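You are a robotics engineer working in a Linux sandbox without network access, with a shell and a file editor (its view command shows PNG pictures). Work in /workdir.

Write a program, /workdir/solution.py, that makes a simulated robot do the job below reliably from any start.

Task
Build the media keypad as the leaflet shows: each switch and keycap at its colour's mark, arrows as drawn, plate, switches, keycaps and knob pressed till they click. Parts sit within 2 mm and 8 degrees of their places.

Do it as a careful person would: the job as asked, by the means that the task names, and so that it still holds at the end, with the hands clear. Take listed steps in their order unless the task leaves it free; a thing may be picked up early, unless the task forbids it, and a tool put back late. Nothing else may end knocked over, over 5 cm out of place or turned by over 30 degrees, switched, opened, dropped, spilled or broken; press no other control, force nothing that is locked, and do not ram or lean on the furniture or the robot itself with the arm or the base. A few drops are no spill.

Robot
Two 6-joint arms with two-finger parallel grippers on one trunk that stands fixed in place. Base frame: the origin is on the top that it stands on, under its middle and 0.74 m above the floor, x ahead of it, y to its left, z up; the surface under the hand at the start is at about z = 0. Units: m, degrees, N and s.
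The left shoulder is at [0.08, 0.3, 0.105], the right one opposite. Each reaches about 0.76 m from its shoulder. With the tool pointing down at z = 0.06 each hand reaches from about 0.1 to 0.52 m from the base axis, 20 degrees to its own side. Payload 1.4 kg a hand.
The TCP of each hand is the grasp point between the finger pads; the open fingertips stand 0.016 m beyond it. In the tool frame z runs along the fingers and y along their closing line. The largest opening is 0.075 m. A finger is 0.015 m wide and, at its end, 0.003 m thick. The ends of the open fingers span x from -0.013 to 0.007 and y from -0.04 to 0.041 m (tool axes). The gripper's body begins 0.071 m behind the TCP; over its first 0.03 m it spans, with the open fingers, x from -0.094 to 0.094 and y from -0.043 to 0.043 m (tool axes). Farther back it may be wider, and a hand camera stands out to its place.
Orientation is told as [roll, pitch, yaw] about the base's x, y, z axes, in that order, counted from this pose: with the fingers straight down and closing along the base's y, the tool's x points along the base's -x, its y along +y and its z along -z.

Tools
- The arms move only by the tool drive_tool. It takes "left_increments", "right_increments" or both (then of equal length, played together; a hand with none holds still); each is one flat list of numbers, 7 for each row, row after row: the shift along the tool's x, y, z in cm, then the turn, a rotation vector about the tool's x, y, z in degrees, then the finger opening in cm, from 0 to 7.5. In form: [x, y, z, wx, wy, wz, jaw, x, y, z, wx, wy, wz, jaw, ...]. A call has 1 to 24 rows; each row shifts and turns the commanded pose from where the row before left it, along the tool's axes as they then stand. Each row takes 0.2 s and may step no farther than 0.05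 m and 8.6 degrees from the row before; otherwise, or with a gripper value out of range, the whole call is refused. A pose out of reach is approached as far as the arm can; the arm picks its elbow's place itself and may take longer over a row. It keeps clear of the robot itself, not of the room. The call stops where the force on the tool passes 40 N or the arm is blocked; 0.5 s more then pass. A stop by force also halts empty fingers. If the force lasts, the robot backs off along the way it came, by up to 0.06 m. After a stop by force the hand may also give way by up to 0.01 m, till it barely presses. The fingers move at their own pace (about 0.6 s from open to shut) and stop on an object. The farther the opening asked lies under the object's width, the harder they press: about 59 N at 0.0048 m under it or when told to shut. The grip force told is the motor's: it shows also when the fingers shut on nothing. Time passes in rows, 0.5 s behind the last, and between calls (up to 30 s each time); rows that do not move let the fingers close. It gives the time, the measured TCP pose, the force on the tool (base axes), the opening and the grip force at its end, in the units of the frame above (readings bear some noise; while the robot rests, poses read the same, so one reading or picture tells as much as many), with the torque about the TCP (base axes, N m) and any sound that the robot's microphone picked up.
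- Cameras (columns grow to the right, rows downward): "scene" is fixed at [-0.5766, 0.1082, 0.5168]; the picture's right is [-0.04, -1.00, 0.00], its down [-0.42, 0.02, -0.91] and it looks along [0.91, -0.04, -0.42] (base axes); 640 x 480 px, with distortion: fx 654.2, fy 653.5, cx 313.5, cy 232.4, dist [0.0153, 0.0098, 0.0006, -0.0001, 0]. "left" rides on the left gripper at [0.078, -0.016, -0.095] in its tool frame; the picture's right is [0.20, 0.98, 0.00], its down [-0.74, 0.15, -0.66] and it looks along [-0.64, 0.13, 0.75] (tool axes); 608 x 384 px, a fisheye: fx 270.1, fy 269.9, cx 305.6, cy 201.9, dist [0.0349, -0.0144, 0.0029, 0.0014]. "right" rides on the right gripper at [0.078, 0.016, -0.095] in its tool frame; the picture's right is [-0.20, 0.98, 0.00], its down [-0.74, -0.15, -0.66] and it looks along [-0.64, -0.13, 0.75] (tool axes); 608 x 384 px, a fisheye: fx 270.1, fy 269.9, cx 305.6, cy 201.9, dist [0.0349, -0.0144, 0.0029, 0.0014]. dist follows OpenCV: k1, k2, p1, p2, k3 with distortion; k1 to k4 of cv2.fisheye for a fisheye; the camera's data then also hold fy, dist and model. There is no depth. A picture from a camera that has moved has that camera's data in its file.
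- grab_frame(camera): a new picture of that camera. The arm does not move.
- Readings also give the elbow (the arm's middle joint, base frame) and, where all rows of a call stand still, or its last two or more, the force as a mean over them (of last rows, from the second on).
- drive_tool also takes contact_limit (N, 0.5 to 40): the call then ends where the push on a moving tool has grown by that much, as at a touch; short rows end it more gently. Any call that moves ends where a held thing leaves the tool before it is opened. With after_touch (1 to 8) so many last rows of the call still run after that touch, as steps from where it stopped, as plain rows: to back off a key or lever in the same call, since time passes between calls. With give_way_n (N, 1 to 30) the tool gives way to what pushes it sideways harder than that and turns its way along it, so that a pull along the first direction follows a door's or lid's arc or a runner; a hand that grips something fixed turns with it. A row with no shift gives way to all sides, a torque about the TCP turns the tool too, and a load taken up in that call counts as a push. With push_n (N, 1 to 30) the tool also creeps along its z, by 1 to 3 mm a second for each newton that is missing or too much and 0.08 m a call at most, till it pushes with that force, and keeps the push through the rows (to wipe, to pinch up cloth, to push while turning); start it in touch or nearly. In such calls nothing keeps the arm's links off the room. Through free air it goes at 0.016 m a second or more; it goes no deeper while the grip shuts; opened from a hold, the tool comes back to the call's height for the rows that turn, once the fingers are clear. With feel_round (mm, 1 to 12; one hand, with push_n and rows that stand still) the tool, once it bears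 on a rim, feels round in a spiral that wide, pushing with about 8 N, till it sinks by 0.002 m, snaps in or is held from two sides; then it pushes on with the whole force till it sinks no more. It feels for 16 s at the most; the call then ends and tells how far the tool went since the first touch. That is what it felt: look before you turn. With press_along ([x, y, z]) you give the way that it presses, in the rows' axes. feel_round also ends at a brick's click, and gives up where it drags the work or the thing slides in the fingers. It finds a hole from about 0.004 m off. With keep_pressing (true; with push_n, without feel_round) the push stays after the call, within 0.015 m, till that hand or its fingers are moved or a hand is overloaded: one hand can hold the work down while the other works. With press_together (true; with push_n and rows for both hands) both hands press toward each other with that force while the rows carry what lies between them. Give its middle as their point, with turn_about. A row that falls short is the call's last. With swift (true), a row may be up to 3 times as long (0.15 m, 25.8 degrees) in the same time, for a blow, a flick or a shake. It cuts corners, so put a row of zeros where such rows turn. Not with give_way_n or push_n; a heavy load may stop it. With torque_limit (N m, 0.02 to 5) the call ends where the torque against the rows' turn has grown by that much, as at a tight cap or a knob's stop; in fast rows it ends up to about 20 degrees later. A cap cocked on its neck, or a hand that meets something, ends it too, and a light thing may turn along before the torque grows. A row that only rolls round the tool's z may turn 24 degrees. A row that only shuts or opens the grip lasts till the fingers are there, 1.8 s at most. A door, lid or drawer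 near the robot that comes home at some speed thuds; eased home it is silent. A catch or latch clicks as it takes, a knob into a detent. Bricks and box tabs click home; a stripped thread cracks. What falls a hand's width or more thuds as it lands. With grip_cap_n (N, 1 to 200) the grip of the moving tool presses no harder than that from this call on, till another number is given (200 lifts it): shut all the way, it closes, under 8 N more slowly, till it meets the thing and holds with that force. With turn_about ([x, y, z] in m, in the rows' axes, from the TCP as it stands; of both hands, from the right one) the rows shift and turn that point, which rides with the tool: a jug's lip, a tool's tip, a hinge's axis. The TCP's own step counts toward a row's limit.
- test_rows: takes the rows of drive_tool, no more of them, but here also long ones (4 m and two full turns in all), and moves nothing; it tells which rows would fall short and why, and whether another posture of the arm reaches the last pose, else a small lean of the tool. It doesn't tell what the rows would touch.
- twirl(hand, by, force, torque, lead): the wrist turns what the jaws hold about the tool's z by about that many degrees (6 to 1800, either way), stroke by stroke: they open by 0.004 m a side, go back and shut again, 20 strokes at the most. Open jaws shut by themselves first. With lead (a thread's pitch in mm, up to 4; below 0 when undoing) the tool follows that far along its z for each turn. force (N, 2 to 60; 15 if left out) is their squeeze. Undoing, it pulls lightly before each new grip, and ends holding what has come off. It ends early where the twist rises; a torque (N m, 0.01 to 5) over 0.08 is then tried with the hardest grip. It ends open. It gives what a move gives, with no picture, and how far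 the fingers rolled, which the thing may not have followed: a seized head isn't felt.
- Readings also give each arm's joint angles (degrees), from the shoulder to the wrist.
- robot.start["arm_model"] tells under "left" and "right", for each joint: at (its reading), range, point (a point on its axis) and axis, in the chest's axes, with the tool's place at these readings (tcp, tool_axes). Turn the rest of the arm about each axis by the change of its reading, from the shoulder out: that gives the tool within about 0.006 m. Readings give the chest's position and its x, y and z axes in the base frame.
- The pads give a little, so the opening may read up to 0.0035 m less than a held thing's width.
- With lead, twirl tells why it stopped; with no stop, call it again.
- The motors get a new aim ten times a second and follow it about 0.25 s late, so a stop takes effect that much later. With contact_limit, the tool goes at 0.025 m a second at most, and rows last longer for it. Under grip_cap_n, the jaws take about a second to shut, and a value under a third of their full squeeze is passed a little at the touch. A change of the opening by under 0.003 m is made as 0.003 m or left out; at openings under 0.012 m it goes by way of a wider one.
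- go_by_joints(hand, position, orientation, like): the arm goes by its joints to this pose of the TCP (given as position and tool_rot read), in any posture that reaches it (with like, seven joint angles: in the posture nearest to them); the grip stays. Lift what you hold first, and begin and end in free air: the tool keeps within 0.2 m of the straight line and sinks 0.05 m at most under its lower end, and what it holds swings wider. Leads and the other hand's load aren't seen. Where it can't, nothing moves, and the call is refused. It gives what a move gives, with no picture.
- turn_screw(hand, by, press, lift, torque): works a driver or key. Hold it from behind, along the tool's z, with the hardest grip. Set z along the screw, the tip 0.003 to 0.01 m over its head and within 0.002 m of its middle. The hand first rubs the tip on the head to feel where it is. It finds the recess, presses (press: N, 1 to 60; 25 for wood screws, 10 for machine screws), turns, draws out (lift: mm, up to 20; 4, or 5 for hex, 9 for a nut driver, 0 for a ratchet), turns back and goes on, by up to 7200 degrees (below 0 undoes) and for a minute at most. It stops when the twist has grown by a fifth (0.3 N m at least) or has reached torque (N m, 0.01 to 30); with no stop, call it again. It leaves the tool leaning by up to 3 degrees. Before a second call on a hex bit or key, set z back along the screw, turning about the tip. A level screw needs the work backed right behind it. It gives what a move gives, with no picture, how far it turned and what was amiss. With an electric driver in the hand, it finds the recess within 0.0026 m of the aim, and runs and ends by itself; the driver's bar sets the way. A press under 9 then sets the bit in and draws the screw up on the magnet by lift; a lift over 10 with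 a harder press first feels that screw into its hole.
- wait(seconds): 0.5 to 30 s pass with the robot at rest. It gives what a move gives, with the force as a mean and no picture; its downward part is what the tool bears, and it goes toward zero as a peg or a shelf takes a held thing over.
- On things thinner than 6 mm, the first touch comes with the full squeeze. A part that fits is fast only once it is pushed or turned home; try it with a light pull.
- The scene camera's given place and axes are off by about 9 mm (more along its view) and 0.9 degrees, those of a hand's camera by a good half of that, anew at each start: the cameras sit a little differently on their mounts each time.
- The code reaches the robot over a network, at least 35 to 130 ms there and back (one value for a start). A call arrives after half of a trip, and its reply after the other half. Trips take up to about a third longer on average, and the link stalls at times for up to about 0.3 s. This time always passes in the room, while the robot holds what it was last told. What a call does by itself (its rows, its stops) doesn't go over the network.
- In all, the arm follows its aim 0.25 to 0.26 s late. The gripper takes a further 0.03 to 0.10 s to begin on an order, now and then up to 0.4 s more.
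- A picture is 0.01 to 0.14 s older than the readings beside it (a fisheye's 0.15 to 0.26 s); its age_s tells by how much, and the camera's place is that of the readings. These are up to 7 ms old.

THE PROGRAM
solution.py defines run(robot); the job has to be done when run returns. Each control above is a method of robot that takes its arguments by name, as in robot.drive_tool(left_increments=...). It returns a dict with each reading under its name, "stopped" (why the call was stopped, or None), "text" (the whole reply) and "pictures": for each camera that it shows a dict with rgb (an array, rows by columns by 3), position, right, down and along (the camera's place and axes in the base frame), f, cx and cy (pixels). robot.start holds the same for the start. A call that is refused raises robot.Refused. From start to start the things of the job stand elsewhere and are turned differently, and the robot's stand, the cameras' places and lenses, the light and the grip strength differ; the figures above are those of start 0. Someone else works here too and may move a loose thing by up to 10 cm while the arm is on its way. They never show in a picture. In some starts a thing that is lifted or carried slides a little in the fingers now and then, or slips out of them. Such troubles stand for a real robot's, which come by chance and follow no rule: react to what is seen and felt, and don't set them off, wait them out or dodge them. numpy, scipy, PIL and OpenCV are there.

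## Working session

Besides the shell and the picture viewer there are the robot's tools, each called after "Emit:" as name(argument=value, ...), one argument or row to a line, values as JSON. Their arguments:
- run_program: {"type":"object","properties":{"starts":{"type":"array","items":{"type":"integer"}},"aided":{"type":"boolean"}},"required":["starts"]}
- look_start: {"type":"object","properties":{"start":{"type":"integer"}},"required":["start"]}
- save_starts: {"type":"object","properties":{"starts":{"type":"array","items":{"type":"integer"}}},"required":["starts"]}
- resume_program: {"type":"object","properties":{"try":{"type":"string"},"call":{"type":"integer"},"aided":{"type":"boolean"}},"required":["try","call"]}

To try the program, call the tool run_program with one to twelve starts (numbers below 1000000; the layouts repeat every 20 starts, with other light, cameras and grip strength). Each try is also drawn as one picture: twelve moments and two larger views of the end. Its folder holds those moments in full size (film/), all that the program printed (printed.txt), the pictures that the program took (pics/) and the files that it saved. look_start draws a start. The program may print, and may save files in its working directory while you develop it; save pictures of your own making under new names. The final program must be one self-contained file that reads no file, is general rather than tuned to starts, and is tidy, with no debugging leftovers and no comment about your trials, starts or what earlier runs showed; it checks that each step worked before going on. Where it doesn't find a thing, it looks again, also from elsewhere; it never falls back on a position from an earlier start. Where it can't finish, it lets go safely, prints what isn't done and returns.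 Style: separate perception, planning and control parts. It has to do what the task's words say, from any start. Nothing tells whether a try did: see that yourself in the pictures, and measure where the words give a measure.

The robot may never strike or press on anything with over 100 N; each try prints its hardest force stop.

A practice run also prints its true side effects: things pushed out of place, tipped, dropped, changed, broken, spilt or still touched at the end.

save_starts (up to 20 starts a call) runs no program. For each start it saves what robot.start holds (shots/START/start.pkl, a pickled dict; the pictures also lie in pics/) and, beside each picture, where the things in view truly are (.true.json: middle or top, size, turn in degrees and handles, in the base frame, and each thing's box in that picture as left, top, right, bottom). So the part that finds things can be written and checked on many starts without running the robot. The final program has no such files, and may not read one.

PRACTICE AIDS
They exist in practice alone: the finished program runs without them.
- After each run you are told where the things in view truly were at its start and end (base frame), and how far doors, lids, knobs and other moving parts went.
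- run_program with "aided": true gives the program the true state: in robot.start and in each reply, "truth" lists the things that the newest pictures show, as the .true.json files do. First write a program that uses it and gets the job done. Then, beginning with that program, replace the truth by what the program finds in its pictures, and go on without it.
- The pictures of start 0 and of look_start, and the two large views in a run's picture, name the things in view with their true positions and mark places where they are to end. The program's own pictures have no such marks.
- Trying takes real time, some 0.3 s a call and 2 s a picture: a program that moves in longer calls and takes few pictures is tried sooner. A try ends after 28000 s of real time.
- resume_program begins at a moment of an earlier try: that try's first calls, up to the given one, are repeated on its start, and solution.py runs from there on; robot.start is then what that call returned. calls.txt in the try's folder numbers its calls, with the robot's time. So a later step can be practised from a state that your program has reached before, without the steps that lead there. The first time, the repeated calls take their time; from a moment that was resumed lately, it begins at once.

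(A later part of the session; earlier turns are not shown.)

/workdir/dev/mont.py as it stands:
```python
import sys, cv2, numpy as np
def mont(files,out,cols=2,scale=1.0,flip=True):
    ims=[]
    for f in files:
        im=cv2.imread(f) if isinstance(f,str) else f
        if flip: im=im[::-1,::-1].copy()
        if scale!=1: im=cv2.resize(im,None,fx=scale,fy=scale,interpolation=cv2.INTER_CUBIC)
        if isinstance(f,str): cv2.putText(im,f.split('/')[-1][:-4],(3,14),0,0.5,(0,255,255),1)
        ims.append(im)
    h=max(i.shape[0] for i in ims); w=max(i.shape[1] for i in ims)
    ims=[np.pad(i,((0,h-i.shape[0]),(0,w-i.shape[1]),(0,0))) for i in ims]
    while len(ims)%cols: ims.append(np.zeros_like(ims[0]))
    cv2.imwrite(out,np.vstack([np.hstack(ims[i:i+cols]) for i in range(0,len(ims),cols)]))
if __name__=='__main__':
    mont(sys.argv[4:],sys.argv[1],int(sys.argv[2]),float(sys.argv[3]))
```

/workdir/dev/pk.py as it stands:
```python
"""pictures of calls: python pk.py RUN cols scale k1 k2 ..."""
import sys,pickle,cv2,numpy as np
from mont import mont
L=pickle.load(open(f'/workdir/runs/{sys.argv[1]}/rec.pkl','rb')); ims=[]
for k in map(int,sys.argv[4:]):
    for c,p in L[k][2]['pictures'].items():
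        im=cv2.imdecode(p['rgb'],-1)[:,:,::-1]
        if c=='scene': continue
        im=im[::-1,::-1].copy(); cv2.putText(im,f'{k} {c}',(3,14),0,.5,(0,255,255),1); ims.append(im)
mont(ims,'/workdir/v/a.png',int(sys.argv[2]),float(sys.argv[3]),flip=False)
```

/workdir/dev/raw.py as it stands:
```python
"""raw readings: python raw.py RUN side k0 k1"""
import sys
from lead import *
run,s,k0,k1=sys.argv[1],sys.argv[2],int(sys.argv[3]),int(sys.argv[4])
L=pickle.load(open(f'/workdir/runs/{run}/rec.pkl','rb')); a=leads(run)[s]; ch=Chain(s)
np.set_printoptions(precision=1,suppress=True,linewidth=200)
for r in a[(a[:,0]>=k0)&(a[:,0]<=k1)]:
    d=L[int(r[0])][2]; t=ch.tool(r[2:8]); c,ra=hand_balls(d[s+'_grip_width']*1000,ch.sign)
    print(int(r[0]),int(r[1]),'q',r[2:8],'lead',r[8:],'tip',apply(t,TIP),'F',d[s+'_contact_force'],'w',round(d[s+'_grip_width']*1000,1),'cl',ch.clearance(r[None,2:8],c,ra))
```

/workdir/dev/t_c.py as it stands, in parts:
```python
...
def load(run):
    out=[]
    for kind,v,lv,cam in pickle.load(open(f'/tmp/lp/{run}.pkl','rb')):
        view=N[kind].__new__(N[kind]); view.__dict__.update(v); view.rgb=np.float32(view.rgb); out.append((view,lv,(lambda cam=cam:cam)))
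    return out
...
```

Emit:
run_program(
  starts=[160,162,163,164,165,166,167,168,170,173,177,178],
  aided=true,
)

```text
start 160: the program ran to its end; ended at 806 s after 677 calls; force stops 0; side effects: none; picture: runs/028_start160/film.png
truly, at the start (base frame, m): keypad case middle [0.371, 0.094, 0.012], turned -58.0 degrees; circuit board middle [0.298, 0.303, 0.01], turned -109.0 degrees; switch plate middle [0.521, 0.183, 0.016], turned -116.0 degrees; red key switch middle [0.372, -0.048, 0.009], turned 75.0 degrees; yellow key switch middle [0.336, 0.007, 0.009], turned -16.0 degrees; green key switch middle [0.2, -0.087, 0.009], turned -148.0 degrees; blue key switch middle [0.293, -0.009, 0.009], turned -56.0 degrees; purple key switch middle [0.156, 0.024, 0.009], turned 88.0 degrees; red keycap middle [0.139, 0.121, 0.006], turned -179.0 degrees; yellow keycap middle [0.035, 0.092, 0.006], turned -155.0 degrees; green keycap middle [0.213, 0.157, 0.006], turned -26.0 degrees; blue keycap middle [0.171, -0.167, 0.006], turned 175.0 degrees; purple keycap middle [0.202, 0.06, 0.006], turned -126.0 degrees; volume knob middle [0.278, 0.076, 0.008], turned -132.0 degrees; board rest middle [0.473, 0.297, 0.007], turned -153.0 degrees; computer mouse middle [0.272, -0.421, 0.019], turned -120.0 degrees
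truly, at the end (base frame, m): keypad case middle [0.371, 0.094, 0.012], turned -58.0 degrees; circuit board middle [0.371, 0.094, 0.025], turned -58.0 degrees; switch plate middle [0.371, 0.094, 0.019], turned -58.0 degrees; red key switch middle [0.338, 0.148, 0.023], turned -58.0 degrees; yellow key switch middle [0.35, 0.128, 0.023], turned 122.0 degrees; green key switch middle [0.362, 0.109, 0.023], turned 122.0 degrees; blue key switch middle [0.374, 0.089, 0.023], turned -148.0 degrees; purple key switch middle [0.386, 0.07, 0.023], turned 32.0 degrees; red keycap middle [0.338, 0.148, 0.034], turned 122.0 degrees; yellow keycap middle [0.35, 0.128, 0.034], turned -58.0 degrees; green keycap middle [0.362, 0.109, 0.034], turned -58.0 degrees; blue keycap middle [0.374, 0.089, 0.034], turned -58.0 degrees; purple keycap middle [0.386, 0.07, 0.034], turned -57.0 degrees; volume knob middle [0.401, 0.044, 0.031], turned -94.0 degrees; computer mouse middle [0.272, -0.421, 0.019], turned -120.0 degrees; switch holder middle [0.162, -0.05, 0.004], turned -135.0 degrees
Trying again: the yellow key switch slipped out of the fingers.
Trying again: the blue keycap does not lie as it did.
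The keypad is built.
cpu 61 calls 678

start 162: the program ran to its end; ended at 1016 s after 817 calls; force stops 0; side effects: none; picture: runs/028_start162/film.png
truly, at the start (base frame, m): keypad case middle [0.318, 0.135, 0.012], turned -65.0 degrees; circuit board middle [0.336, 0.31, 0.012], turned 143.0 degrees; switch plate middle [0.504, 0.28, 0.016], turned -135.0 degrees; red key switch middle [0.22, -0.182, 0.009], turned -47.0 degrees; yellow key switch middle [0.19, 0.129, 0.009], turned 38.0 degrees; green key switch middle [0.104, -0.149, 0.009], turned -38.0 degrees; blue key switch middle [0.137, 0.055, 0.009], turned 112.0 degrees; purple key switch middle [0.306, 0.026, 0.009], turned 98.0 degrees; red keycap middle [0.156, 0.193, 0.006], turned 26.0 degrees; yellow keycap middle [0.168, 0.022, 0.006], turned -165.0 degrees; green keycap middle [0.127, 0.258, 0.006], turned 11.0 degrees; blue keycap middle [0.015, -0.137, 0.006], turned -109.0 degrees; purple keycap middle [0.067, -0.031, 0.006], turned -131.0 degrees; volume knob middle [0.268, -0.078, 0.008], turned -50.0 degrees; board rest middle [0.428, 0.339, 0.007], turned -105.0 degrees; plate rest middle [0.504, 0.28, 0.007], turned -135.0 degrees
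truly, at the end (base frame, m): keypad case middle [0.318, 0.135, 0.012], turned -65.0 degrees; circuit board middle [0.317, 0.135, 0.025], turned -65.0 degrees; switch plate middle [0.318, 0.135, 0.019], turned -65.0 degrees; red key switch middle [0.291, 0.193, 0.023], turned 26.0 degrees; blue key switch middle [0.32, 0.13, 0.023], turned 26.0 degrees; purple key switch middle [0.33, 0.11, 0.023], turned 115.0 degrees; red keycap middle [0.291, 0.193, 0.034], turned 25.0 degrees; yellow keycap middle [0.301, 0.172, 0.034], turned -64.0 degrees; green keycap middle [0.31, 0.151, 0.034], turned -65.0 degrees; blue keycap middle [0.32, 0.13, 0.034], turned -66.0 degrees; purple keycap middle [0.33, 0.11, 0.034], turned -154.0 degrees; volume knob middle [0.342, 0.082, 0.031], turned -142.0 degrees; computer mouse middle [0.272, -0.421, 0.019], turned -120.0 degrees; board rest middle [0.428, 0.339, 0.007], turned -105.0 degrees; switch holder middle [0.162, -0.05, 0.004], turned -135.0 degrees; plate rest middle [0.504, 0.28, 0.007], turned -135.0 degrees
Trying again: the circuit board slipped out of the fingers.
The keypad is built.
cpu 75 calls 818

start 163: the program ran to its end; ended at 1143 s after 905 calls; force stops 0; side effects: none; picture: runs/028_start163/film.png
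truly, at the start (base frame, m): keypad case middle [0.298, 0.229, 0.012], turned -25.0 degrees; circuit board middle [0.537, 0.144, 0.01], turned 40.0 degrees; switch plate middle [0.507, 0.231, 0.016], turned -129.0 degrees; red key switch middle [0.173, -0.039, 0.014], turned -135.0 degrees; yellow key switch middle [0.38, 0.054, 0.009], turned 91.0 degrees; green key switch middle [0.205, -0.105, 0.009], turned 176.0 degrees; blue key switch middle [0.256, -0.023, 0.009], turned 44.0 degrees; purple key switch middle [0.197, -0.015, 0.014], turned -135.0 degrees; yellow keycap middle [0.108, -0.045, 0.006], turned -146.0 degrees; green keycap middle [0.287, 0.008, 0.006], turned 21.0 degrees; blue keycap middle [0.032, -0.097, 0.006], turned 142.0 degrees; purple keycap middle [0.215, 0.136, 0.006], turned -179.0 degrees; volume knob middle [0.429, 0.039, 0.008], turned 17.0 degrees; board rest middle [0.452, 0.339, 0.007], turned -135.0 degrees; computer mouse middle [0.307, -0.386, 0.019], turned -120.0 degrees; plate rest middle [0.507, 0.231, 0.007], turned -129.0 degrees
truly, at the end (base frame, m): keypad case middle [0.298, 0.229, 0.012], turned -25.0 degrees; circuit board middle [0.298, 0.229, 0.025], turned -25.0 degrees; switch plate middle [0.298, 0.229, 0.019], turned -25.0 degrees; red key switch middle [0.24, 0.256, 0.023], turned 155.0 degrees; yellow key switch middle [0.261, 0.246, 0.023], turned 156.0 degrees; green key switch middle [0.282, 0.237, 0.023], turned -25.0 degrees; blue key switch middle [0.303, 0.227, 0.023], turned -25.0 degrees; purple key switch middle [0.324, 0.217, 0.023], turned 155.0 degrees; red keycap middle [0.24, 0.256, 0.034], turned -115.0 degrees; yellow keycap middle [0.261, 0.246, 0.034], turned -24.0 degrees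; green keycap middle [0.282, 0.237, 0.034], turned -24.0 degrees; blue keycap middle [0.303, 0.227, 0.034], turned -24.0 degrees; purple keycap middle [0.324, 0.217, 0.034], turned 155.0 degrees; volume knob middle [0.35, 0.204, 0.031], turned 136.0 degrees; computer mouse middle [0.307, -0.386, 0.019], turned -120.0 degrees; board rest middle [0.452, 0.339, 0.007], turned -135.0 degrees
Trying again: the fingers did not close on the red key switch as they should.
Trying again: the yellow key switch does not lie as it did.
The keypad is built.
cpu 113 calls 906

start 164: the program ran to its end; ended at 1113 s after 971 calls; force stops 0; side effects: none; picture: runs/028_start164/film.png
truly, at the start (base frame, m): keypad case middle [0.385, 0.205, 0.012], turned 134.0 degrees; circuit board middle [0.335, 0.335, 0.01], turned -175.0 degrees; switch plate middle [0.358, 0.474, 0.016], turned -76.0 degrees; red key switch middle [0.358, 0.08, 0.009], turned -97.0 degrees; yellow key switch middle [0.188, 0.248, 0.009], turned -153.0 degrees; green key switch middle [0.393, 0.008, 0.009], turned -172.0 degrees; blue key switch middle [0.296, 0.041, 0.014], turned -89.0 degrees; purple key switch middle [0.297, 0.007, 0.014], turned -89.0 degrees; red keycap middle [0.161, 0.194, 0.006], turned 107.0 degrees; yellow keycap middle [0.175, -0.03, 0.006], turned -123.0 degrees; green keycap middle [0.097, 0.145, 0.006], turned 100.0 degrees; blue keycap middle [0.121, 0.05, 0.006], turned -105.0 degrees; purple keycap middle [0.275, 0.15, 0.006], turned 51.0 degrees; volume knob middle [0.428, 0.07, 0.008], turned 34.0 degrees; plate rest middle [0.358, 0.474, 0.007], turned -76.0 degrees; leaflet middle [0.626, 0.204, 0.133], turned -88.0 degrees
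truly, at the end (base frame, m): keypad case middle [0.385, 0.205, 0.012], turned 134.0 degrees; circuit board middle [0.385, 0.205, 0.025], turned 134.0 degrees; switch plate middle [0.385, 0.205, 0.019], turned 134.0 degrees; red key switch middle [0.43, 0.159, 0.023], turned -135.0 degrees; yellow key switch middle [0.414, 0.176, 0.023], turned 135.0 degrees; green key switch middle [0.398, 0.192, 0.023], turned 44.0 degrees; blue key switch middle [0.382, 0.208, 0.023], turned -45.0 degrees; purple key switch middle [0.366, 0.225, 0.023], turned 44.0 degrees; red keycap middle [0.43, 0.159, 0.034], turned 45.0 degrees; yellow keycap middle [0.414, 0.176, 0.034], turned 135.0 degrees; green keycap middle [0.398, 0.192, 0.034], turned 135.0 degrees; blue keycap middle [0.382, 0.208, 0.034], turned 135.0 degrees; purple keycap middle [0.366, 0.225, 0.034], turned 135.0 degrees; volume knob middle [0.344, 0.246, 0.031], turned -68.0 degrees; board rest middle [0.23, 0.459, 0.007], turned -90.0 degrees; plate rest middle [0.358, 0.474, 0.007], turned -76.0 degrees
Trying again: the red key switch does not lie as it did.
Trying again: the purple key switch does not go in.
Trying again: the purple key switch has turned in the fingers.
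The keypad is built.
cpu 90 calls 972

start 165: the program ran to its end; ended at 814 s after 677 calls; force stops 0; side effects: none; picture: runs/028_start165/film.png
truly, at the start (base frame, m): keypad case middle [0.352, -0.171, 0.012], turned -170.0 degrees; circuit board middle [0.144, -0.01, 0.01], turned 97.0 degrees; switch plate middle [0.378, 0.053, 0.016], turned -102.0 degrees; red key switch middle [0.356, -0.352, 0.009], turned 93.0 degrees; yellow key switch middle [0.208, -0.151, 0.009], turned -159.0 degrees; green key switch middle [0.14, -0.328, 0.009], turned 170.0 degrees; blue key switch middle [0.3, -0.337, 0.014], turned -90.0 degrees; purple key switch middle [0.148, -0.201, 0.009], turned 84.0 degrees; red keycap middle [0.134, -0.153, 0.006], turned -154.0 degrees; green keycap middle [0.23, -0.107, 0.006], turned 158.0 degrees; blue keycap middle [0.348, -0.396, 0.006], turned -64.0 degrees; purple keycap middle [0.224, -0.354, 0.006], turned 112.0 degrees; volume knob middle [0.442, -0.306, 0.008], turned 175.0 degrees; switch holder middle [0.3, -0.371, 0.004], turned -90.0 degrees; headphones middle [0.63, 0.284, 0.037], turned -102.0 degrees; plate rest middle [0.378, 0.053, 0.007], turned -102.0 degrees
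truly, at the end (base frame, m): keypad case middle [0.352, -0.171, 0.012], turned -170.0 degrees; circuit board middle [0.351, -0.171, 0.025], turned -170.0 degrees; switch plate middle [0.352, -0.171, 0.019], turned -170.0 degrees; red keycap middle [0.415, -0.16, 0.034], turned 99.0 degrees; yellow keycap middle [0.392, -0.164, 0.034], turned -171.0 degrees; green keycap middle [0.37, -0.168, 0.034], turned -170.0 degrees; blue keycap middle [0.347, -0.172, 0.034], turned -170.0 degrees; purple keycap middle [0.324, -0.175, 0.034], turned 99.0 degrees; volume knob middle [0.294, -0.181, 0.031], turned 94.0 degrees; switch holder middle [0.299, -0.371, 0.004], turned -89.0 degrees; board rest middle [0.23, 0.059, 0.007], turned -90.0 degrees; plate rest middle [0.378, 0.053, 0.007], turned -102.0 degrees; headphones middle [0.63, 0.284, 0.037], turned -102.0 degrees; leaflet middle [0.617, -0.113, 0.133], turned -92.0 degrees
The keypad is built.
cpu 72 calls 678

start 166: the program ran to its end; ended at 1019 s after 817 calls; force stops 0; side effects: none; picture: runs/028_start166/film.png
truly, at the start (base frame, m): keypad case middle [0.389, 0.093, 0.012], turned 117.0 degrees; circuit board middle [0.221, 0.238, 0.01], turned 118.0 degrees; switch plate middle [0.514, 0.241, 0.016], turned -99.0 degrees; red key switch middle [0.209, 0.064, 0.009], turned 0.0 degrees; yellow key switch middle [0.295, 0.076, 0.009], turned -154.0 degrees; green key switch middle [0.151, -0.137, 0.009], turned -128.0 degrees; blue key switch middle [0.219, -0.006, 0.014], turned -134.0 degrees; purple key switch middle [0.195, -0.03, 0.014], turned -134.0 degrees; red keycap middle [0.107, 0.1, 0.006], turned -49.0 degrees; yellow keycap middle [0.264, -0.068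, 0.006], turned 133.0 degrees; green keycap middle [0.103, 0.166, 0.006], turned 173.0 degrees; blue keycap middle [0.082, -0.093, 0.006], turned -165.0 degrees; purple keycap middle [0.173, 0.134, 0.006], turned 129.0 degrees; volume knob middle [0.339, -0.038, 0.008], turned -18.0 degrees; board rest middle [0.416, 0.303, 0.007], turned -135.0 degrees; plate rest middle [0.514, 0.241, 0.007], turned -99.0 degrees
truly, at the end (base frame, m): keypad case middle [0.391, 0.091, 0.012], turned 117.0 degrees; circuit board middle [0.391, 0.091, 0.025], turned 117.0 degrees; switch plate middle [0.391, 0.091, 0.019], turned 117.0 degrees; red key switch middle [0.421, 0.034, 0.023], turned -62.0 degrees; yellow key switch middle [0.41, 0.055, 0.023], turned -62.0 degrees; green key switch middle [0.399, 0.075, 0.023], turned -63.0 degrees; blue key switch middle [0.389, 0.096, 0.023], turned 118.0 degrees; purple key switch middle [0.349, 0.095, 0.008], turned 14.0 degrees; red keycap middle [0.107, 0.1, 0.006], turned -49.0 degrees; yellow keycap middle [0.264, -0.068, 0.006], turned 133.0 degrees; green keycap middle [0.103, 0.166, 0.006], turned 173.0 degrees; blue keycap middle [0.082, -0.093, 0.006], turned -165.0 degrees; purple keycap middle [0.173, 0.134, 0.006], turned 129.0 degrees; volume knob middle [0.339, -0.038, 0.008], turned -18.0 degrees; computer mouse middle [0.272, -0.421, 0.019], turned -120.0 degrees; board rest middle [0.416, 0.303, 0.007], turned -135.0 degrees
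Trying again: the hand does not get down to the green key switch.
Trying again: the purple key switch slipped out of the fingers.
Trying again: the hand does not get down to the purple key switch.
Trying again: the hand does not get down to the purple key switch.
Trying again: there is no way to bring the purple key switch to its place.
Trying again: the hand does not get down to the purple key switch.
Trying again: the hand does not get down to the purple key switch.
Trying again: the hand does not get down to the purple key switch.
Trying again: there is no way to bring the purple key switch to its place.
Trying again: the hand does not get down to the purple key switch.
Trying again: the hand does not get down to the purple key switch.
Trying again: the hand does not get down to the purple key switch.
Trying again: there is no way to bring the purple key switch to its place.
Trying again: the hand does not get down to the purple key switch.
Trying again: the hand does not get down to the purple key switch.
Trying again: the hand does not get down to the purple key switch.
Trying again: there is no way to bring the purple key switch to its place.
Trying again: the hand does not get down to the purple key switch.
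Trying again: the hand does not get down to the purple key switch.
Trying again: the hand does not get down to the purple key switch.
Trying again: there is no way to bring the purple key switch to its place.
Trying again: the hand does not get down to the purple key switch.
Trying again: the hand does not get down to the purple key switch.
Trying again: the hand does not get down to the purple key switch.
Trying again: there is no way to bring the purple key switch to its place.
Trying again: the hand does not get down to the purple key switch.
Trying again: the hand does not get down to the purple key switch.
Trying again: the hand does not get down to the purple key switch.
Trying again: there is no way to bring the purple key switch to its place.
Trying again: the hand does not get down to the purple key switch.
Not finished: the purple key switch could not be mounted; the purple key switch is not mounted; the red keycap is not mounted; the yellow keycap is not mounted; the green keycap is not mounted; the blue keycap is not mounted; the purple keycap is not mounted; the volume knob is not mounted.
cpu 145 calls 818

start 167: the program ran to its end; ended at 1036 s after 841 calls; force stops 0; side effects: none; picture: runs/028_start167/film.png
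truly, at the start (base frame, m): keypad case middle [0.413, -0.042, 0.012], turned 115.0 degrees; circuit board middle [0.167, 0.445, 0.01], turned -43.0 degrees; switch plate middle [0.371, 0.341, 0.016], turned -69.0 degrees; red key switch middle [0.381, 0.08, 0.009], turned 136.0 degrees; yellow key switch middle [0.378, 0.146, 0.009], turned -20.0 degrees; green key switch middle [0.228, 0.052, 0.009], turned 36.0 degrees; blue key switch middle [0.163, 0.118, 0.009], turned -136.0 degrees; purple key switch middle [0.26, 0.087, 0.009], turned -84.0 degrees; red keycap middle [0.182, 0.052, 0.006], turned -46.0 degrees; yellow keycap middle [0.19, -0.025, 0.006], turned -96.0 degrees; green keycap middle [0.277, 0.302, 0.006], turned -49.0 degrees; blue keycap middle [0.232, -0.025, 0.006], turned -80.0 degrees; purple keycap middle [0.091, 0.105, 0.006], turned -76.0 degrees; volume knob middle [0.296, 0.164, 0.008], turned -44.0 degrees; plate rest middle [0.371, 0.341, 0.007], turned -69.0 degrees; leaflet middle [0.6, 0.315, 0.133], turned -84.0 degrees
truly, at the end (base frame, m): keypad case middle [0.413, -0.042, 0.012], turned 115.0 degrees; circuit board middle [0.413, -0.042, 0.025], turned 115.0 degrees; switch plate middle [0.413, -0.042, 0.019], turned 115.0 degrees; red key switch middle [0.441, -0.1, 0.023], turned 24.0 degrees; yellow key switch middle [0.431, -0.08, 0.023], turned -155.0 degrees; green key switch middle [0.421, -0.059, 0.023], turned -155.0 degrees; blue key switch middle [0.411, -0.038, 0.023], turned 115.0 degrees; purple key switch middle [0.402, -0.017, 0.023], turned -155.0 degrees; red keycap middle [0.441, -0.1, 0.034], turned 115.0 degrees; yellow keycap middle [0.431, -0.08, 0.034], turned 114.0 degrees; green keycap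 middle [0.421, -0.059, 0.034], turned 114.0 degrees; blue keycap middle [0.411, -0.038, 0.034], turned 114.0 degrees; purple keycap middle [0.402, -0.017, 0.034], turned 25.0 degrees; volume knob middle [0.389, 0.01, 0.031], turned -142.0 degrees; plate rest middle [0.371, 0.341, 0.007], turned -69.0 degrees; board rest middle [0.226, 0.533, 0.007], turned -76.0 degrees
Trying again: the circuit board slipped out of the fingers.
Trying again: the yellow key switch does not lie as it did.
Trying again: the left hand does not follow its aim.
The keypad is built.
cpu 88 calls 842

start 168: the program ran to its end; ended at 735 s after 672 calls; force stops 0; side effects: none; picture: runs/028_start168/film.png
truly, at the start (base frame, m): keypad case middle [0.338, -0.114, 0.012], turned 15.0 degrees; circuit board middle [0.171, 0.061, 0.016], turned 6.0 degrees; switch plate middle [0.366, 0.095, 0.016], turned -83.0 degrees; red key switch middle [0.379, -0.416, 0.014], turned -101.0 degrees; yellow key switch middle [0.302, -0.303, 0.009], turned -97.0 degrees; green key switch middle [0.44, -0.447, 0.009], turned 127.0 degrees; blue key switch middle [0.391, -0.349, 0.014], turned -101.0 degrees; purple key switch middle [0.385, -0.383, 0.014], turned -101.0 degrees; red keycap middle [0.151, -0.228, 0.006], turned 71.0 degrees; yellow keycap middle [0.239, -0.286, 0.006], turned 25.0 degrees; green keycap middle [0.238, -0.193, 0.006], turned 132.0 degrees; blue keycap middle [0.363, -0.537, 0.006], turned 83.0 degrees; purple keycap middle [0.246, -0.416, 0.006], turned -28.0 degrees; volume knob middle [0.398, -0.199, 0.008], turned 101.0 degrees; switch holder middle [0.385, -0.383, 0.004], turned -101.0 degrees; headphones middle [0.63, 0.284, 0.037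], turned -102.0 degrees
truly, at the end (base frame, m): keypad case middle [0.338, -0.114, 0.012], turned 15.0 degrees; circuit board middle [0.337, -0.114, 0.025], turned 15.0 degrees; switch plate middle [0.338, -0.114, 0.019], turned 15.0 degrees; red key switch middle [0.276, -0.13, 0.023], turned -75.0 degrees; yellow key switch middle [0.298, -0.124, 0.023], turned 15.0 degrees; green key switch middle [0.32, -0.119, 0.023], turned 105.0 degrees; blue key switch middle [0.343, -0.113, 0.023], turned 15.0 degrees; purple key switch middle [0.365, -0.107, 0.023], turned -75.0 degrees; red keycap middle [0.276, -0.13, 0.034], turned 104.0 degrees; yellow keycap middle [0.298, -0.124, 0.034], turned 14.0 degrees; green keycap middle [0.32, -0.119, 0.034], turned 15.0 degrees; blue keycap middle [0.343, -0.113, 0.034], turned 15.0 degrees; purple keycap middle [0.365, -0.107, 0.034], turned -76.0 degrees; volume knob middle [0.393, -0.099, 0.031], turned 140.0 degrees; board rest middle [0.26, 0.142, 0.007], turned -76.0 degrees; switch holder middle [0.384, -0.383, 0.004], turned -100.0 degrees
The keypad is built.
cpu 54 calls 673

start 170: the program ran to its end; ended at 781 s after 646 calls; force stops 0; side effects: none; picture: runs/028_start170/film.png
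truly, at the start (base frame, m): keypad case middle [0.276, 0.043, 0.012], turned 15.0 degrees; circuit board middle [0.182, 0.32, 0.01], turned -97.0 degrees; switch plate middle [0.344, 0.234, 0.016], turned -92.0 degrees; red key switch middle [0.171, -0.257, 0.009], turned 42.0 degrees; yellow key switch middle [0.348, -0.131, 0.009], turned 49.0 degrees; green key switch middle [0.404, -0.272, 0.009], turned -177.0 degrees; blue key switch middle [0.3, -0.137, 0.014], turned -90.0 degrees; purple key switch middle [0.353, -0.199, 0.009], turned 27.0 degrees; red keycap middle [0.093, -0.001, 0.006], turned -49.0 degrees; yellow keycap middle [0.213, -0.13, 0.006], turned -68.0 degrees; green keycap middle [0.23, -0.053, 0.006], turned 108.0 degrees; blue keycap middle [0.245, -0.283, 0.006], turned 128.0 degrees; purple keycap middle [0.358, -0.093, 0.006], turned -159.0 degrees; volume knob middle [0.332, -0.048, 0.008], turned 159.0 degrees; plate rest middle [0.344, 0.234, 0.007], turned -92.0 degrees; board rest middle [0.254, 0.262, 0.007], turned -71.0 degrees
truly, at the end (base frame, m): keypad case middle [0.276, 0.043, 0.012], turned 15.0 degrees; circuit board middle [0.276, 0.043, 0.025], turned 15.0 degrees; switch plate middle [0.276, 0.043, 0.019], turned 15.0 degrees; red key switch middle [0.214, 0.027, 0.023], turned 104.0 degrees; yellow key switch middle [0.237, 0.033, 0.023], turned 14.0 degrees; green key switch middle [0.259, 0.038, 0.023], turned -76.0 degrees; blue key switch middle [0.281, 0.044, 0.023], turned -165.0 degrees; purple key switch middle [0.303, 0.05, 0.023], turned 104.0 degrees; red keycap middle [0.214, 0.027, 0.034], turned 16.0 degrees; yellow keycap middle [0.237, 0.033, 0.034], turned 15.0 degrees; green keycap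 middle [0.259, 0.038, 0.034], turned 15.0 degrees; blue keycap middle [0.281, 0.044, 0.034], turned 14.0 degrees; purple keycap middle [0.303, 0.05, 0.034], turned -75.0 degrees; volume knob middle [0.332, 0.058, 0.031], turned 118.0 degrees; board rest middle [0.254, 0.262, 0.007], turned -71.0 degrees; plate rest middle [0.344, 0.234, 0.007], turned -92.0 degrees
Trying again: the yellow keycap does not lie as it did.
The keypad is built.
cpu 59 calls 647

start 173: the program ran to its end; ended at 947 s after 788 calls; force stops 0; side effects: none; picture: runs/028_start173/film.png
truly, at the start (base frame, m): keypad case middle [0.361, 0.101, 0.012], turned 105.0 degrees; circuit board middle [0.307, 0.351, 0.02], turned -18.0 degrees; switch plate middle [0.53, 0.216, 0.016], turned -111.0 degrees; red key switch middle [0.219, -0.082, 0.009], turned 66.0 degrees; yellow key switch middle [0.227, 0.096, 0.009], turned -82.0 degrees; green key switch middle [0.125, -0.063, 0.008], turned -7.0 degrees; blue key switch middle [0.27, -0.104, 0.009], turned 48.0 degrees; purple key switch middle [0.205, -0.002, 0.014], turned -136.0 degrees; red keycap middle [0.213, 0.165, 0.006], turned -36.0 degrees; yellow keycap middle [0.1, -0.077, 0.006], turned -132.0 degrees; green keycap middle [0.158, 0.099, 0.006], turned 179.0 degrees; blue keycap middle [0.097, 0.003, 0.006], turned -88.0 degrees; volume knob middle [0.328, -0.045, 0.008], turned 166.0 degrees; board rest middle [0.37, 0.358, 0.007], turned -127.0 degrees; plate rest middle [0.53, 0.216, 0.007], turned -111.0 degrees; computer mouse middle [0.307, -0.386, 0.019], turned -120.0 degrees
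truly, at the end (base frame, m): keypad case middle [0.361, 0.101, 0.012], turned 105.0 degrees; circuit board middle [0.36, 0.101, 0.025], turned 105.0 degrees; switch plate middle [0.361, 0.101, 0.019], turned 105.0 degrees; red key switch middle [0.377, 0.039, 0.023], turned 105.0 degrees; yellow key switch middle [0.372, 0.061, 0.023], turned 104.0 degrees; green key switch middle [0.366, 0.084, 0.023], turned 105.0 degrees; blue key switch middle [0.36, 0.106, 0.023], turned 15.0 degrees; purple key switch middle [0.354, 0.128, 0.023], turned -164.0 degrees; red keycap middle [0.377, 0.039, 0.034], turned 15.0 degrees; yellow keycap middle [0.372, 0.061, 0.034], turned 104.0 degrees; green keycap middle [0.366, 0.084, 0.034], turned 105.0 degrees; blue keycap middle [0.36, 0.106, 0.034], turned 105.0 degrees; purple keycap middle [0.354, 0.128, 0.034], turned -165.0 degrees; volume knob middle [0.345, 0.157, 0.031], turned 47.0 degrees; computer mouse middle [0.307, -0.386, 0.019], turned -120.0 degrees; board rest middle [0.37, 0.358, 0.007], turned -127.0 degrees
Trying again: the yellow key switch has turned in the fingers.
Trying again: the green key switch does not lie as it did.
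The keypad is built.
cpu 82 calls 789

start 177: the program ran to its end; ended at 986 s after 806 calls; force stops 0; side effects: none; picture: runs/028_start177/film.png
truly, at the start (base frame, m): keypad case middle [0.427, 0.112, 0.012], turned 92.0 degrees; switch plate middle [0.362, 0.341, 0.016], turned -62.0 degrees; red key switch middle [0.411, -0.169, 0.009], turned 84.0 degrees; yellow key switch middle [0.275, 0.15, 0.009], turned -98.0 degrees; green key switch middle [0.369, -0.196, 0.009], turned -33.0 degrees; blue key switch middle [0.364, 0.05, 0.009], turned 165.0 degrees; purple key switch middle [0.366, 0.002, 0.009], turned 97.0 degrees; yellow keycap middle [0.358, -0.129, 0.006], turned 17.0 degrees; green keycap middle [0.301, 0.116, 0.006], turned 93.0 degrees; purple keycap middle [0.193, -0.065, 0.006], turned -154.0 degrees; volume knob middle [0.422, -0.038, 0.008], turned 105.0 degrees; plate rest middle [0.362, 0.341, 0.007], turned -62.0 degrees; leaflet middle [0.579, 0.194, 0.133], turned -93.0 degrees; board rest middle [0.23, 0.359, 0.007], turned -90.0 degrees; computer mouse middle [0.64, -0.256, 0.019], turned -75.0 degrees; switch holder middle [0.3, -0.071, 0.004], turned -90.0 degrees
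truly, at the end (base frame, m): keypad case middle [0.428, 0.112, 0.012], turned 92.0 degrees; circuit board middle [0.427, 0.113, 0.025], turned 92.0 degrees; switch plate middle [0.428, 0.112, 0.019], turned 92.0 degrees; red key switch middle [0.43, 0.048, 0.023], turned -88.0 degrees; yellow key switch middle [0.429, 0.071, 0.023], turned 3.0 degrees; green key switch middle [0.428, 0.094, 0.023], turned -178.0 degrees; blue key switch middle [0.428, 0.117, 0.023], turned 1.0 degrees; purple key switch middle [0.427, 0.14, 0.023], turned -177.0 degrees; red keycap middle [0.43, 0.048, 0.034], turned 91.0 degrees; yellow keycap middle [0.429, 0.071, 0.034], turned 93.0 degrees; green keycap middle [0.428, 0.094, 0.034], turned 91.0 degrees; blue keycap middle [0.428, 0.117, 0.034], turned 92.0 degrees; purple keycap middle [0.427, 0.14, 0.034], turned -88.0 degrees; volume knob middle [0.426, 0.171, 0.031], turned 112.0 degrees; board rest middle [0.23, 0.359, 0.007], turned -90.0 degrees; plate rest middle [0.362, 0.341, 0.007], turned -62.0 degrees
Trying again: the volume knob has turned in the fingers.
The keypad is built.
cpu 84 calls 807

start 178: the program ran to its end; ended at 987 s after 828 calls; force stops 0; side effects: none; picture: runs/028_start178/film.png
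truly, at the start (base frame, m): keypad case middle [0.318, 0.272, 0.012], turned -166.0 degrees; circuit board middle [0.153, 0.466, 0.013], turned -20.0 degrees; switch plate middle [0.339, 0.474, 0.016], turned -91.0 degrees; red key switch middle [0.451, 0.01, 0.009], turned -80.0 degrees; yellow key switch middle [0.374, 0.154, 0.009], turned -7.0 degrees; green key switch middle [0.389, -0.006, 0.009], turned -130.0 degrees; blue key switch middle [0.335, 0.189, 0.009], turned -39.0 degrees; purple key switch middle [0.356, 0.104, 0.009], turned -109.0 degrees; red keycap middle [0.238, 0.094, 0.006], turned -78.0 degrees; yellow keycap middle [0.157, 0.023, 0.006], turned -77.0 degrees; green keycap middle [0.144, 0.18, 0.006], turned 92.0 degrees; blue keycap middle [0.306, -0.106, 0.006], turned -52.0 degrees; purple keycap middle [0.201, 0.031, 0.006], turned -94.0 degrees; volume knob middle [0.429, 0.188, 0.008], turned 170.0 degrees; leaflet middle [0.611, 0.258, 0.133], turned -90.0 degrees; plate rest middle [0.339, 0.474, 0.007], turned -91.0 degrees
truly, at the end (base frame, m): keypad case middle [0.318, 0.272, 0.012], turned -166.0 degrees; circuit board middle [0.317, 0.272, 0.025], turned -166.0 degrees; switch plate middle [0.318, 0.272, 0.019], turned -166.0 degrees; green key switch middle [0.335, 0.276, 0.023], turned 14.0 degrees; blue key switch middle [0.313, 0.271, 0.023], turned 105.0 degrees; purple key switch middle [0.291, 0.266, 0.023], turned 14.0 degrees; red keycap middle [0.38, 0.287, 0.034], turned 104.0 degrees; yellow keycap middle [0.358, 0.282, 0.034], turned -165.0 degrees; green keycap middle [0.335, 0.276, 0.034], turned -165.0 degrees; blue keycap middle [0.313, 0.271, 0.034], turned -166.0 degrees; purple keycap middle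 [0.291, 0.266, 0.034], turned 15.0 degrees; volume knob middle [0.261, 0.259, 0.031], turned 121.0 degrees; board rest middle [0.194, 0.44, 0.007], turned -101.0 degrees; plate rest middle [0.339, 0.474, 0.007], turned -91.0 degrees; switch holder middle [0.299, 0.029, 0.004], turned -91.0 degrees; leaflet middle [0.611, 0.258, 0.133], turned -90.0 degrees
Trying again: the hand does not get down to the green key switch.
Trying again: the volume knob has turned in the fingers.
The keypad is built.
cpu 73 calls 829
```

```bash
cd /workdir; grep -n "slipped" runs/028_start166/notes.txt; awk '/HITCH the purple key switch slipped/{f=1} f' runs/028_start166/notes.txt | grep -v "   fit\|  guess\|arrow" | cut -c1-200 | head -70; grep -c "does not get down" runs/02[2-8]*/notes.txt | grep -v ":0"
```

```text
347:[394 461] HITCH the purple key switch slipped out of the fingers
[394 461] HITCH the purple key switch slipped out of the fingers
[394 461] viewpoint [219.79 -14.86  10.  ] left 0.0
[395 462] route left [54.58 19.45 90.49 66.87 88.4  56.25] costs [2.]
[399 466] viewpoint [347.2   96.72  10.  ] left 0.0
[399 466] route left [28.38 24.2  84.39 68.56 88.77 29.99] costs [2.]
[403 472] FOUND purple key switch [349.5  85.6  12.4] yaw -71 tilt 99 | true [349.  95.   8.] yaw 14 tilt 99
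[403 472] leg purple key switch left cost 139.73 109.85 tilt 60.0 to [300.     0.     1.03] STOPOVER
[404 475] route left [ 25.97  -2.42 124.75  26.51  60.85 -41.09] costs [2.]
[421 494] HITCH the hand does not get down to the purple key switch
[421 494] leg purple key switch left cost 146.43 116.55 tilt 60.0 to [300.     0.     1.03] STOPOVER
[422 498] route left [ 26.38  -0.75 122.94  28.3   61.96 -40.65] costs [2.]
[440 517] HITCH the hand does not get down to the purple key switch
[440 517] leg purple key switch left cost 155.52 106.6 tilt 90.0 to [300.     0.     5.88] STOPOVER
[440 517] HITCH there is no way to bring the purple key switch to its place
[440 517] viewpoint [350.26  85.61  10.  ] left 0.0
[441 520] route left [29.59 26.1  81.62 69.43 88.73 31.21] costs [2.]
[445 526] viewpoint [380.51 178.72  10.  ] left 0.0
[445 526] route left [15.02 24.24 84.5  68.55 88.97 16.61] costs [2.]
[449 532] viewpoint [271.06 143.16  10.  ] left 0.0
[449 532] route left [ 27.61   4.87 108.79  63.61  88.75  29.24] costs [2.]
[453 538] FOUND purple key switch [350.9  85.4   8.7] yaw -68 tilt 98 | true [349.  95.   8.] yaw 14 tilt 99
[453 538] leg purple key switch left cost 132.61 109.72 tilt 60.0 to [300.     0.     1.03] STOPOVER
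[453 538] route left [ 26.25  -1.48 124.36  26.72  61.21 -42.59] costs [2.]
[471 561] HITCH the hand does not get down to the purple key switch
[471 561] leg purple key switch left cost 139.39 116.5 tilt 60.0 to [300.     0.     1.03] STOPOVER
[472 565] route left [ 26.41  -0.04 122.36  28.83  61.6  -41.73] costs [2.]
[490 584] HITCH the hand does not get down to the purple key switch
[490 584] leg purple key switch left cost 148.52 106.6 tilt 90.0 to [300.     0.     5.88] STOPOVER
[491 587] route left [ 37.96  19.57  94.9   57.66  84.16 -36.64] costs [4.09]
[504 601] HITCH the hand does not get down to the purple key switch
[504 601] leg purple key switch left cost 150.34 127.46 tilt 60.0 to [300.     0.     1.03] STOPOVER
[504 601] HITCH there is no way to bring the purple key switch to its place
[504 601] viewpoint [350.25  85.31  10.  ] left 0.0
[505 605] route left [29.63 26.16 81.55 69.47 88.71 31.23] costs [2.]
[509 610] FOUND purple key switch [349.7  86.   10.8] yaw -63 tilt 97 | true [349.  95.   8.] yaw 14 tilt 99
[509 610] leg purple key switch left cost 132.4 109.52 tilt 60.0 to [300.     0.     1.03] STOPOVER
[509 610] route left [ 27.43  -2.4  124.39  26.84  63.84 -39.23] costs [2.]
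[527 634] HITCH the hand does not get down to the purple key switch
[527 634] leg purple key switch left cost 139.33 116.45 tilt 60.0 to [300.     0.     1.03] STOPOVER
[528 637] route left [ 26.68  -0.5  122.59  28.74  62.43 -40.65] costs [2.]
[542 652] HITCH the hand does not get down to the purple key switch
[542 652] leg purple key switch left cost 148.51 106.58 tilt 90.0 to [300.     0.     5.88] STOPOVER
[543 655] route left [ 38.09  19.65  94.76  57.91  84.61 -35.78] costs [2.]
[561 675] HITCH the hand does not get down to the purple key switch
[561 675] leg purple key switch left cost 150.31 127.43 tilt 60.0 to [300.     0.     1.03] STOPOVER
[561 675] HITCH there is no way to bring the purple key switch to its place
[561 675] viewpoint [349.87  85.93  10.  ] left 0.0
[562 678] route left [29.57 26.03 81.75 69.42 88.71 31.19] costs [2.]
[566 684] FOUND purple key switch [350.6  86.    8. ] yaw -79 tilt 99 | true [349.  95.   8.] yaw 14 tilt 99
[566 684] leg purple key switch left cost 132.73 109.85 tilt 60.0 to [300.     0.     1.03] STOPOVER
[566 684] route left [ 25.17  -0.83 124.12  26.79  59.54 -41.81] costs [2.]
[579 701] HITCH the hand does not get down to the purple key switch
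[579 701] leg purple key switch left cost 139.38 116.49 tilt 60.0 to [300.     0.     1.03] STOPOVER
[580 704] route left [ 26.22  -0.12 122.34  28.99  61.6  -41.05] costs [2.]
[592 716] HITCH the hand does not get down to the purple key switch
[592 716] leg purple key switch left cost 148.51 106.59 tilt 90.0 to [300.     0.     5.88] STOPOVER
[593 720] route left [ 37.8   19.78  94.62  58.07  84.09 -36.28] costs [2.]
[606 734] HITCH the hand does not get down to the purple key switch
[606 734] leg purple key switch left cost 150.32 127.44 tilt 60.0 to [300.     0.     1.03] STOPOVER
[606 734] HITCH there is no way to bring the purple key switch to its place
[606 734] viewpoint [349.95  86.06  10.  ] left 0.0
[607 737] route left [29.55 26.04 81.74 69.43 88.7  31.17] costs [2.]
[611 743] viewpoint [380.2  179.16  10.  ] left 0.0
[611 743] route left [14.96 24.19 84.61 68.55 88.93 16.55] costs [2.]
[615 748] viewpoint [270.75 143.6   10.  ] left 0.0
[615 748] route left [ 27.57   4.8  108.88  63.63  88.73  29.19] costs [2.]
[619 754] viewpoint [270.75  28.51  10.  ] left 0.0
[619 754] route left [43.94 19.56 90.58 66.9  88.5  45.59] costs [2.]
[623 760] viewpoint [380.2   -7.05  10.  ] left 0.0
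[623 760] route left [36.3  38.36 62.42 76.32 88.6  67.96] costs [2.]
runs/022_start65/notes.txt:2
runs/022_start85/notes.txt:1
runs/023_start82/notes.txt:1
runs/023_start89/notes.txt:1
runs/023_start91/notes.txt:1
runs/024_start103/notes.txt:2
runs/026_start155/notes.txt:1
runs/028_start166/notes.txt:22
runs/028_start178/notes.txt:1
```

```bash
cd /workdir/dev; python pk.py 028_start166 3 1 394 403 453 509 $(python - <<'E'
import pickle
L=pickle.load(open('/workdir/runs/028_start166/rec.pkl','rb'))
print(*[k for k in list(range(404,422))+list(range(491,505)) if L[k][0]=='grab_frame'][:5])
E
); sed -n 335,347p ../runs/028_start166/notes.txt | cut -c1-200; python raw.py 028_start166 left 405 422 | cut -c1-200;  python raw.py 028_start166 left 492 505 | cut -c1-200
```

```text
[389 456]    fit blue keycap len 141 sup 0.97 like 0.00 m 4.9 
[389 456]    arrow blue keycap d191 f0.81 [0.99 0.36 0.93 0.36]
[389 456]    guess black [167. -39.] a326 d156 knob 1.40 s0.41 y-32 t74; knob 1.49 s0.36 y-89 t94; knob 1.54 s0.31 y5 t92; knob 1.55 s0.30 y-144 t90;
[389 456] HELD purple key switch 13.2 [-0.4 -0.2  1.   0.8 -0.6 -0.8]
[389 456] leg purple key switch left cost 0.79 0.0 tilt 1.01 to [376.13 116.48  14.97] SEAT
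[389 456] route left [ 34.57  27.39  80.14  69.53  90.05 -27.81] costs [2.]
[390 458] TEXT stopped in row 3 (left hand): the held thing left the tool; the commanded pose is now the measured one heard: thud | stopped in row 3 (left hand): the held thing left the tool; the comm
[394 461]    fit keypad case len 778 sup 0.93 like 0.00 m 7.0 
[394 461]    fit yellow keycap len 100 sup 0.96 like 0.00 m 1.0 
[394 461]    arrow yellow keycap d240 f0.81 [0.97 0.39 0.96 0.4 ]
[394 461]    fit blue keycap len 119 sup 1.00 like 0.00 m 2.1 
[394 461]    arrow blue keycap d240 f0.81 [0.99 0.36 0.96 0.37]
[394 461] HITCH the purple key switch slipped out of the fingers
405 18 q [ 26.   -2.4 124.8  26.6  61.  -41.3] lead [-0.2 -0.5  0.4 -0.4 -0.4 -0.1] tip [344.   92.9  58.4] F [2.3, -0.6, -0.3] w 29.0 cl [153.5]
406 -1 q [ 26.1  -2.4 124.8  26.7  61.  -41.3] lead [ 0.1 -0.  -0.2  0.4  0.4  0.2] tip [343.7  92.6  57.9] F [-0.1, -0.1, -1.0] w 29.0 cl [153.5]
407 1 q [ 26.1  -2.4 124.8  26.7  61.  -41.3] lead [ 0.1 -0.  -0.2  0.4  0.4  0.2] tip [343.7  92.6  57.9] F [0.2, -0.9, 0.3] w 29.0 cl [153.5]
409 4 q [ 25.4   1.2 127.2  21.9  59.5 -42.2] lead [-0.2  1.1  0.5 -0.6  0.1 -0.4] tip [345.8  91.6  33.2] F [-3.1, 0.7, 4.4] w 28.9 cl [159.9]
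410 1 q [ 25.3   1.2 127.2  21.9  59.5 -42.2] lead [-0.1  1.1  0.5 -0.6  0.1 -0.3] tip [346.2  92.1  33.3] F [-2.5, 0.5, 3.6] w 28.9 cl [159.9]
412 2 q [ 25.7   1.1 127.7  20.8  60.2 -40.1] lead [ 0.6  2.   2.  -2.8  1.8 -0.5] tip [345.6  90.6  32.1] F [-2.9, 5.0, 12.4] w 28.7 cl [157.3]
413 1 q [ 25.7   1.1 127.7  20.8  60.2 -40.1] lead [ 0.6  2.   2.  -2.8  1.8 -0.5] tip [345.6  90.5  32.2] F [-3.6, 4.7, 12.3] w 28.7 cl [157.3]
415 3 q [ 25.6   1.4 127.3  21.4  59.8 -40.3] lead [ 0.4  2.8  1.4 -1.3  1.3 -0.5] tip [345.4  90.4  31.8] F [-5.1, 5.5, 12.6] w 28.7 cl [157.8]
416 3 q [ 25.6   1.5 127.2  21.5  59.7 -40.2] lead [ 0.5  3.1  1.5 -0.9  0.6 -0.6] tip [345.1  90.2  31.9] F [-4.1, 3.9, 13.8] w 28.8 cl [157.7]
417 3 q [ 25.6   1.6 127.   21.7  59.6 -40.5] lead [ 0.5  3.   1.7 -1.1  0.7 -0.4] tip [345.1  90.1  31.9] F [-4.4, 5.0, 13.8] w 28.7 cl [158.2]
418 3 q [ 25.5   1.7 127.   21.7  59.5 -40.3] lead [ 0.6  3.   1.7 -0.8  0.9 -0.6] tip [345.2  90.2  31.8] F [-3.4, 5.4, 13.6] w 28.8 cl [158.1]
419 3 q [ 25.4   1.7 126.9  21.8  59.4 -40.3] lead [ 0.6  3.   1.8 -0.9  0.9 -0.6] tip [345.2  90.2  31.8] F [-3.3, 4.4, 14.1] w 28.8 cl [158.1]
420 3 q [ 25.4   1.8 126.9  21.8  59.3 -40.3] lead [ 0.6  3.   1.8 -0.8  0.9 -0.5] tip [345.2  90.1  31.9] F [-3.6, 4.3, 13.6] w 28.7 cl [158.1]
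421 3 q [ 25.4   1.8 126.9  21.8  59.3 -40.3] lead [ 0.6  3.   1.8 -0.8  0.9 -0.5] tip [345.3  90.   32. ] F [-3.7, 5.7, 15.1] w 28.8 cl [158.3]
422 6 q [ 25.2  -1.1 120.2  31.6  59.5 -40.9] lead [ 0.2 -0.5 -0.5  0.4  0.2 -0.1] tip [347.4  91.5  71.3] F [-1.1, -0.6, -1.4] w 29.0 cl [158.1]
492 12 q [ 37.9  19.9  94.7  57.8  84.1 -36.6] lead [ 0.2  0.2 -0.3  0.2  0.3 -0.3] tip [345.6  88.2  45.6] F [-2.6, 2.6, -1.4] w 29.0 cl [152.8]
493 -1 q [ 37.9  19.8  94.7  57.6  84.1 -36.5] lead [ 0.  -0.3  0.5 -0.4 -0.1 -0.2] tip [346.   87.8  45.8] F [-0.6, 0.6, -0.4] w 29.0 cl [153.1]
494 1 q [ 37.9  19.8  94.8  57.5  84.1 -36.5] lead [ 0.1 -0.3  0.4 -0.3 -0.1 -0.1] tip [346.3  87.9  45.8] F [0.6, -1.0, 0.8] w 29.0 cl [153.2]
496 3 q [ 38.   20.4  98.9  52.6  84.1 -36.7] lead [ 0.2  0.9  0.4 -0.5  0.1 -0.1] tip [345.1  88.   24.6] F [0.3, -0.9, 3.5] w 29.0 cl [158.]
497 1 q [ 37.9  20.4  98.9  52.6  84.1 -36.7] lead [ 0.2  0.9  0.4 -0.5  0.1 -0.1] tip [345.3  88.2  24.7] F [0.0, -1.1, 2.9] w 29.0 cl [158.]
499 3 q [ 38.3  20.2  99.5  51.8  84.7 -36.4] lead [ 0.   2.1  2.  -2.9 -0.4  0. ] tip [345.3  87.9  23.4] F [-0.2, -0.7, 11.5] w 28.8 cl [158.1]
500 1 q [ 38.2  20.2  99.5  51.8  84.7 -36.4] lead [ 0.1  2.1  2.  -2.9 -0.4  0.1] tip [345.5  88.2  23.4] F [-0.7, -1.5, 11.0] w 28.9 cl [158.1]
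502 3 q [ 38.3  20.5  99.2  52.2  84.9 -36.3] lead [-0.   2.7  1.4 -1.4 -0.4 -0.1] tip [345.4  88.4  23.1] F [-1.2, 1.6, 10.1] w 28.9 cl [157.7]
503 3 q [ 38.3  20.5  99.2  52.2  85.  -36.3] lead [-0.   2.9  1.3 -1.  -0.5 -0.1] tip [345.3  88.7  22.9] F [-1.6, 0.0, 10.5] w 28.9 cl [157.5]
504 3 q [ 38.3  20.9  98.6  52.8  85.1 -36.3] lead [-0.1  2.5  1.9 -1.6 -0.5 -0.1] tip [345.4  88.8  22.9] F [-0.9, -1.0, 11.4] w 28.9 cl [157.3]
505 5 q [ 38.1  19.4  92.   61.4  85.1 -36.3] lead [ 0.  -0.7 -0.6  0.4 -0.5 -0.2] tip [345.3  90.4  60.7] F [0.2, -0.2, -2.0] w 29.0 cl [147.7]
```

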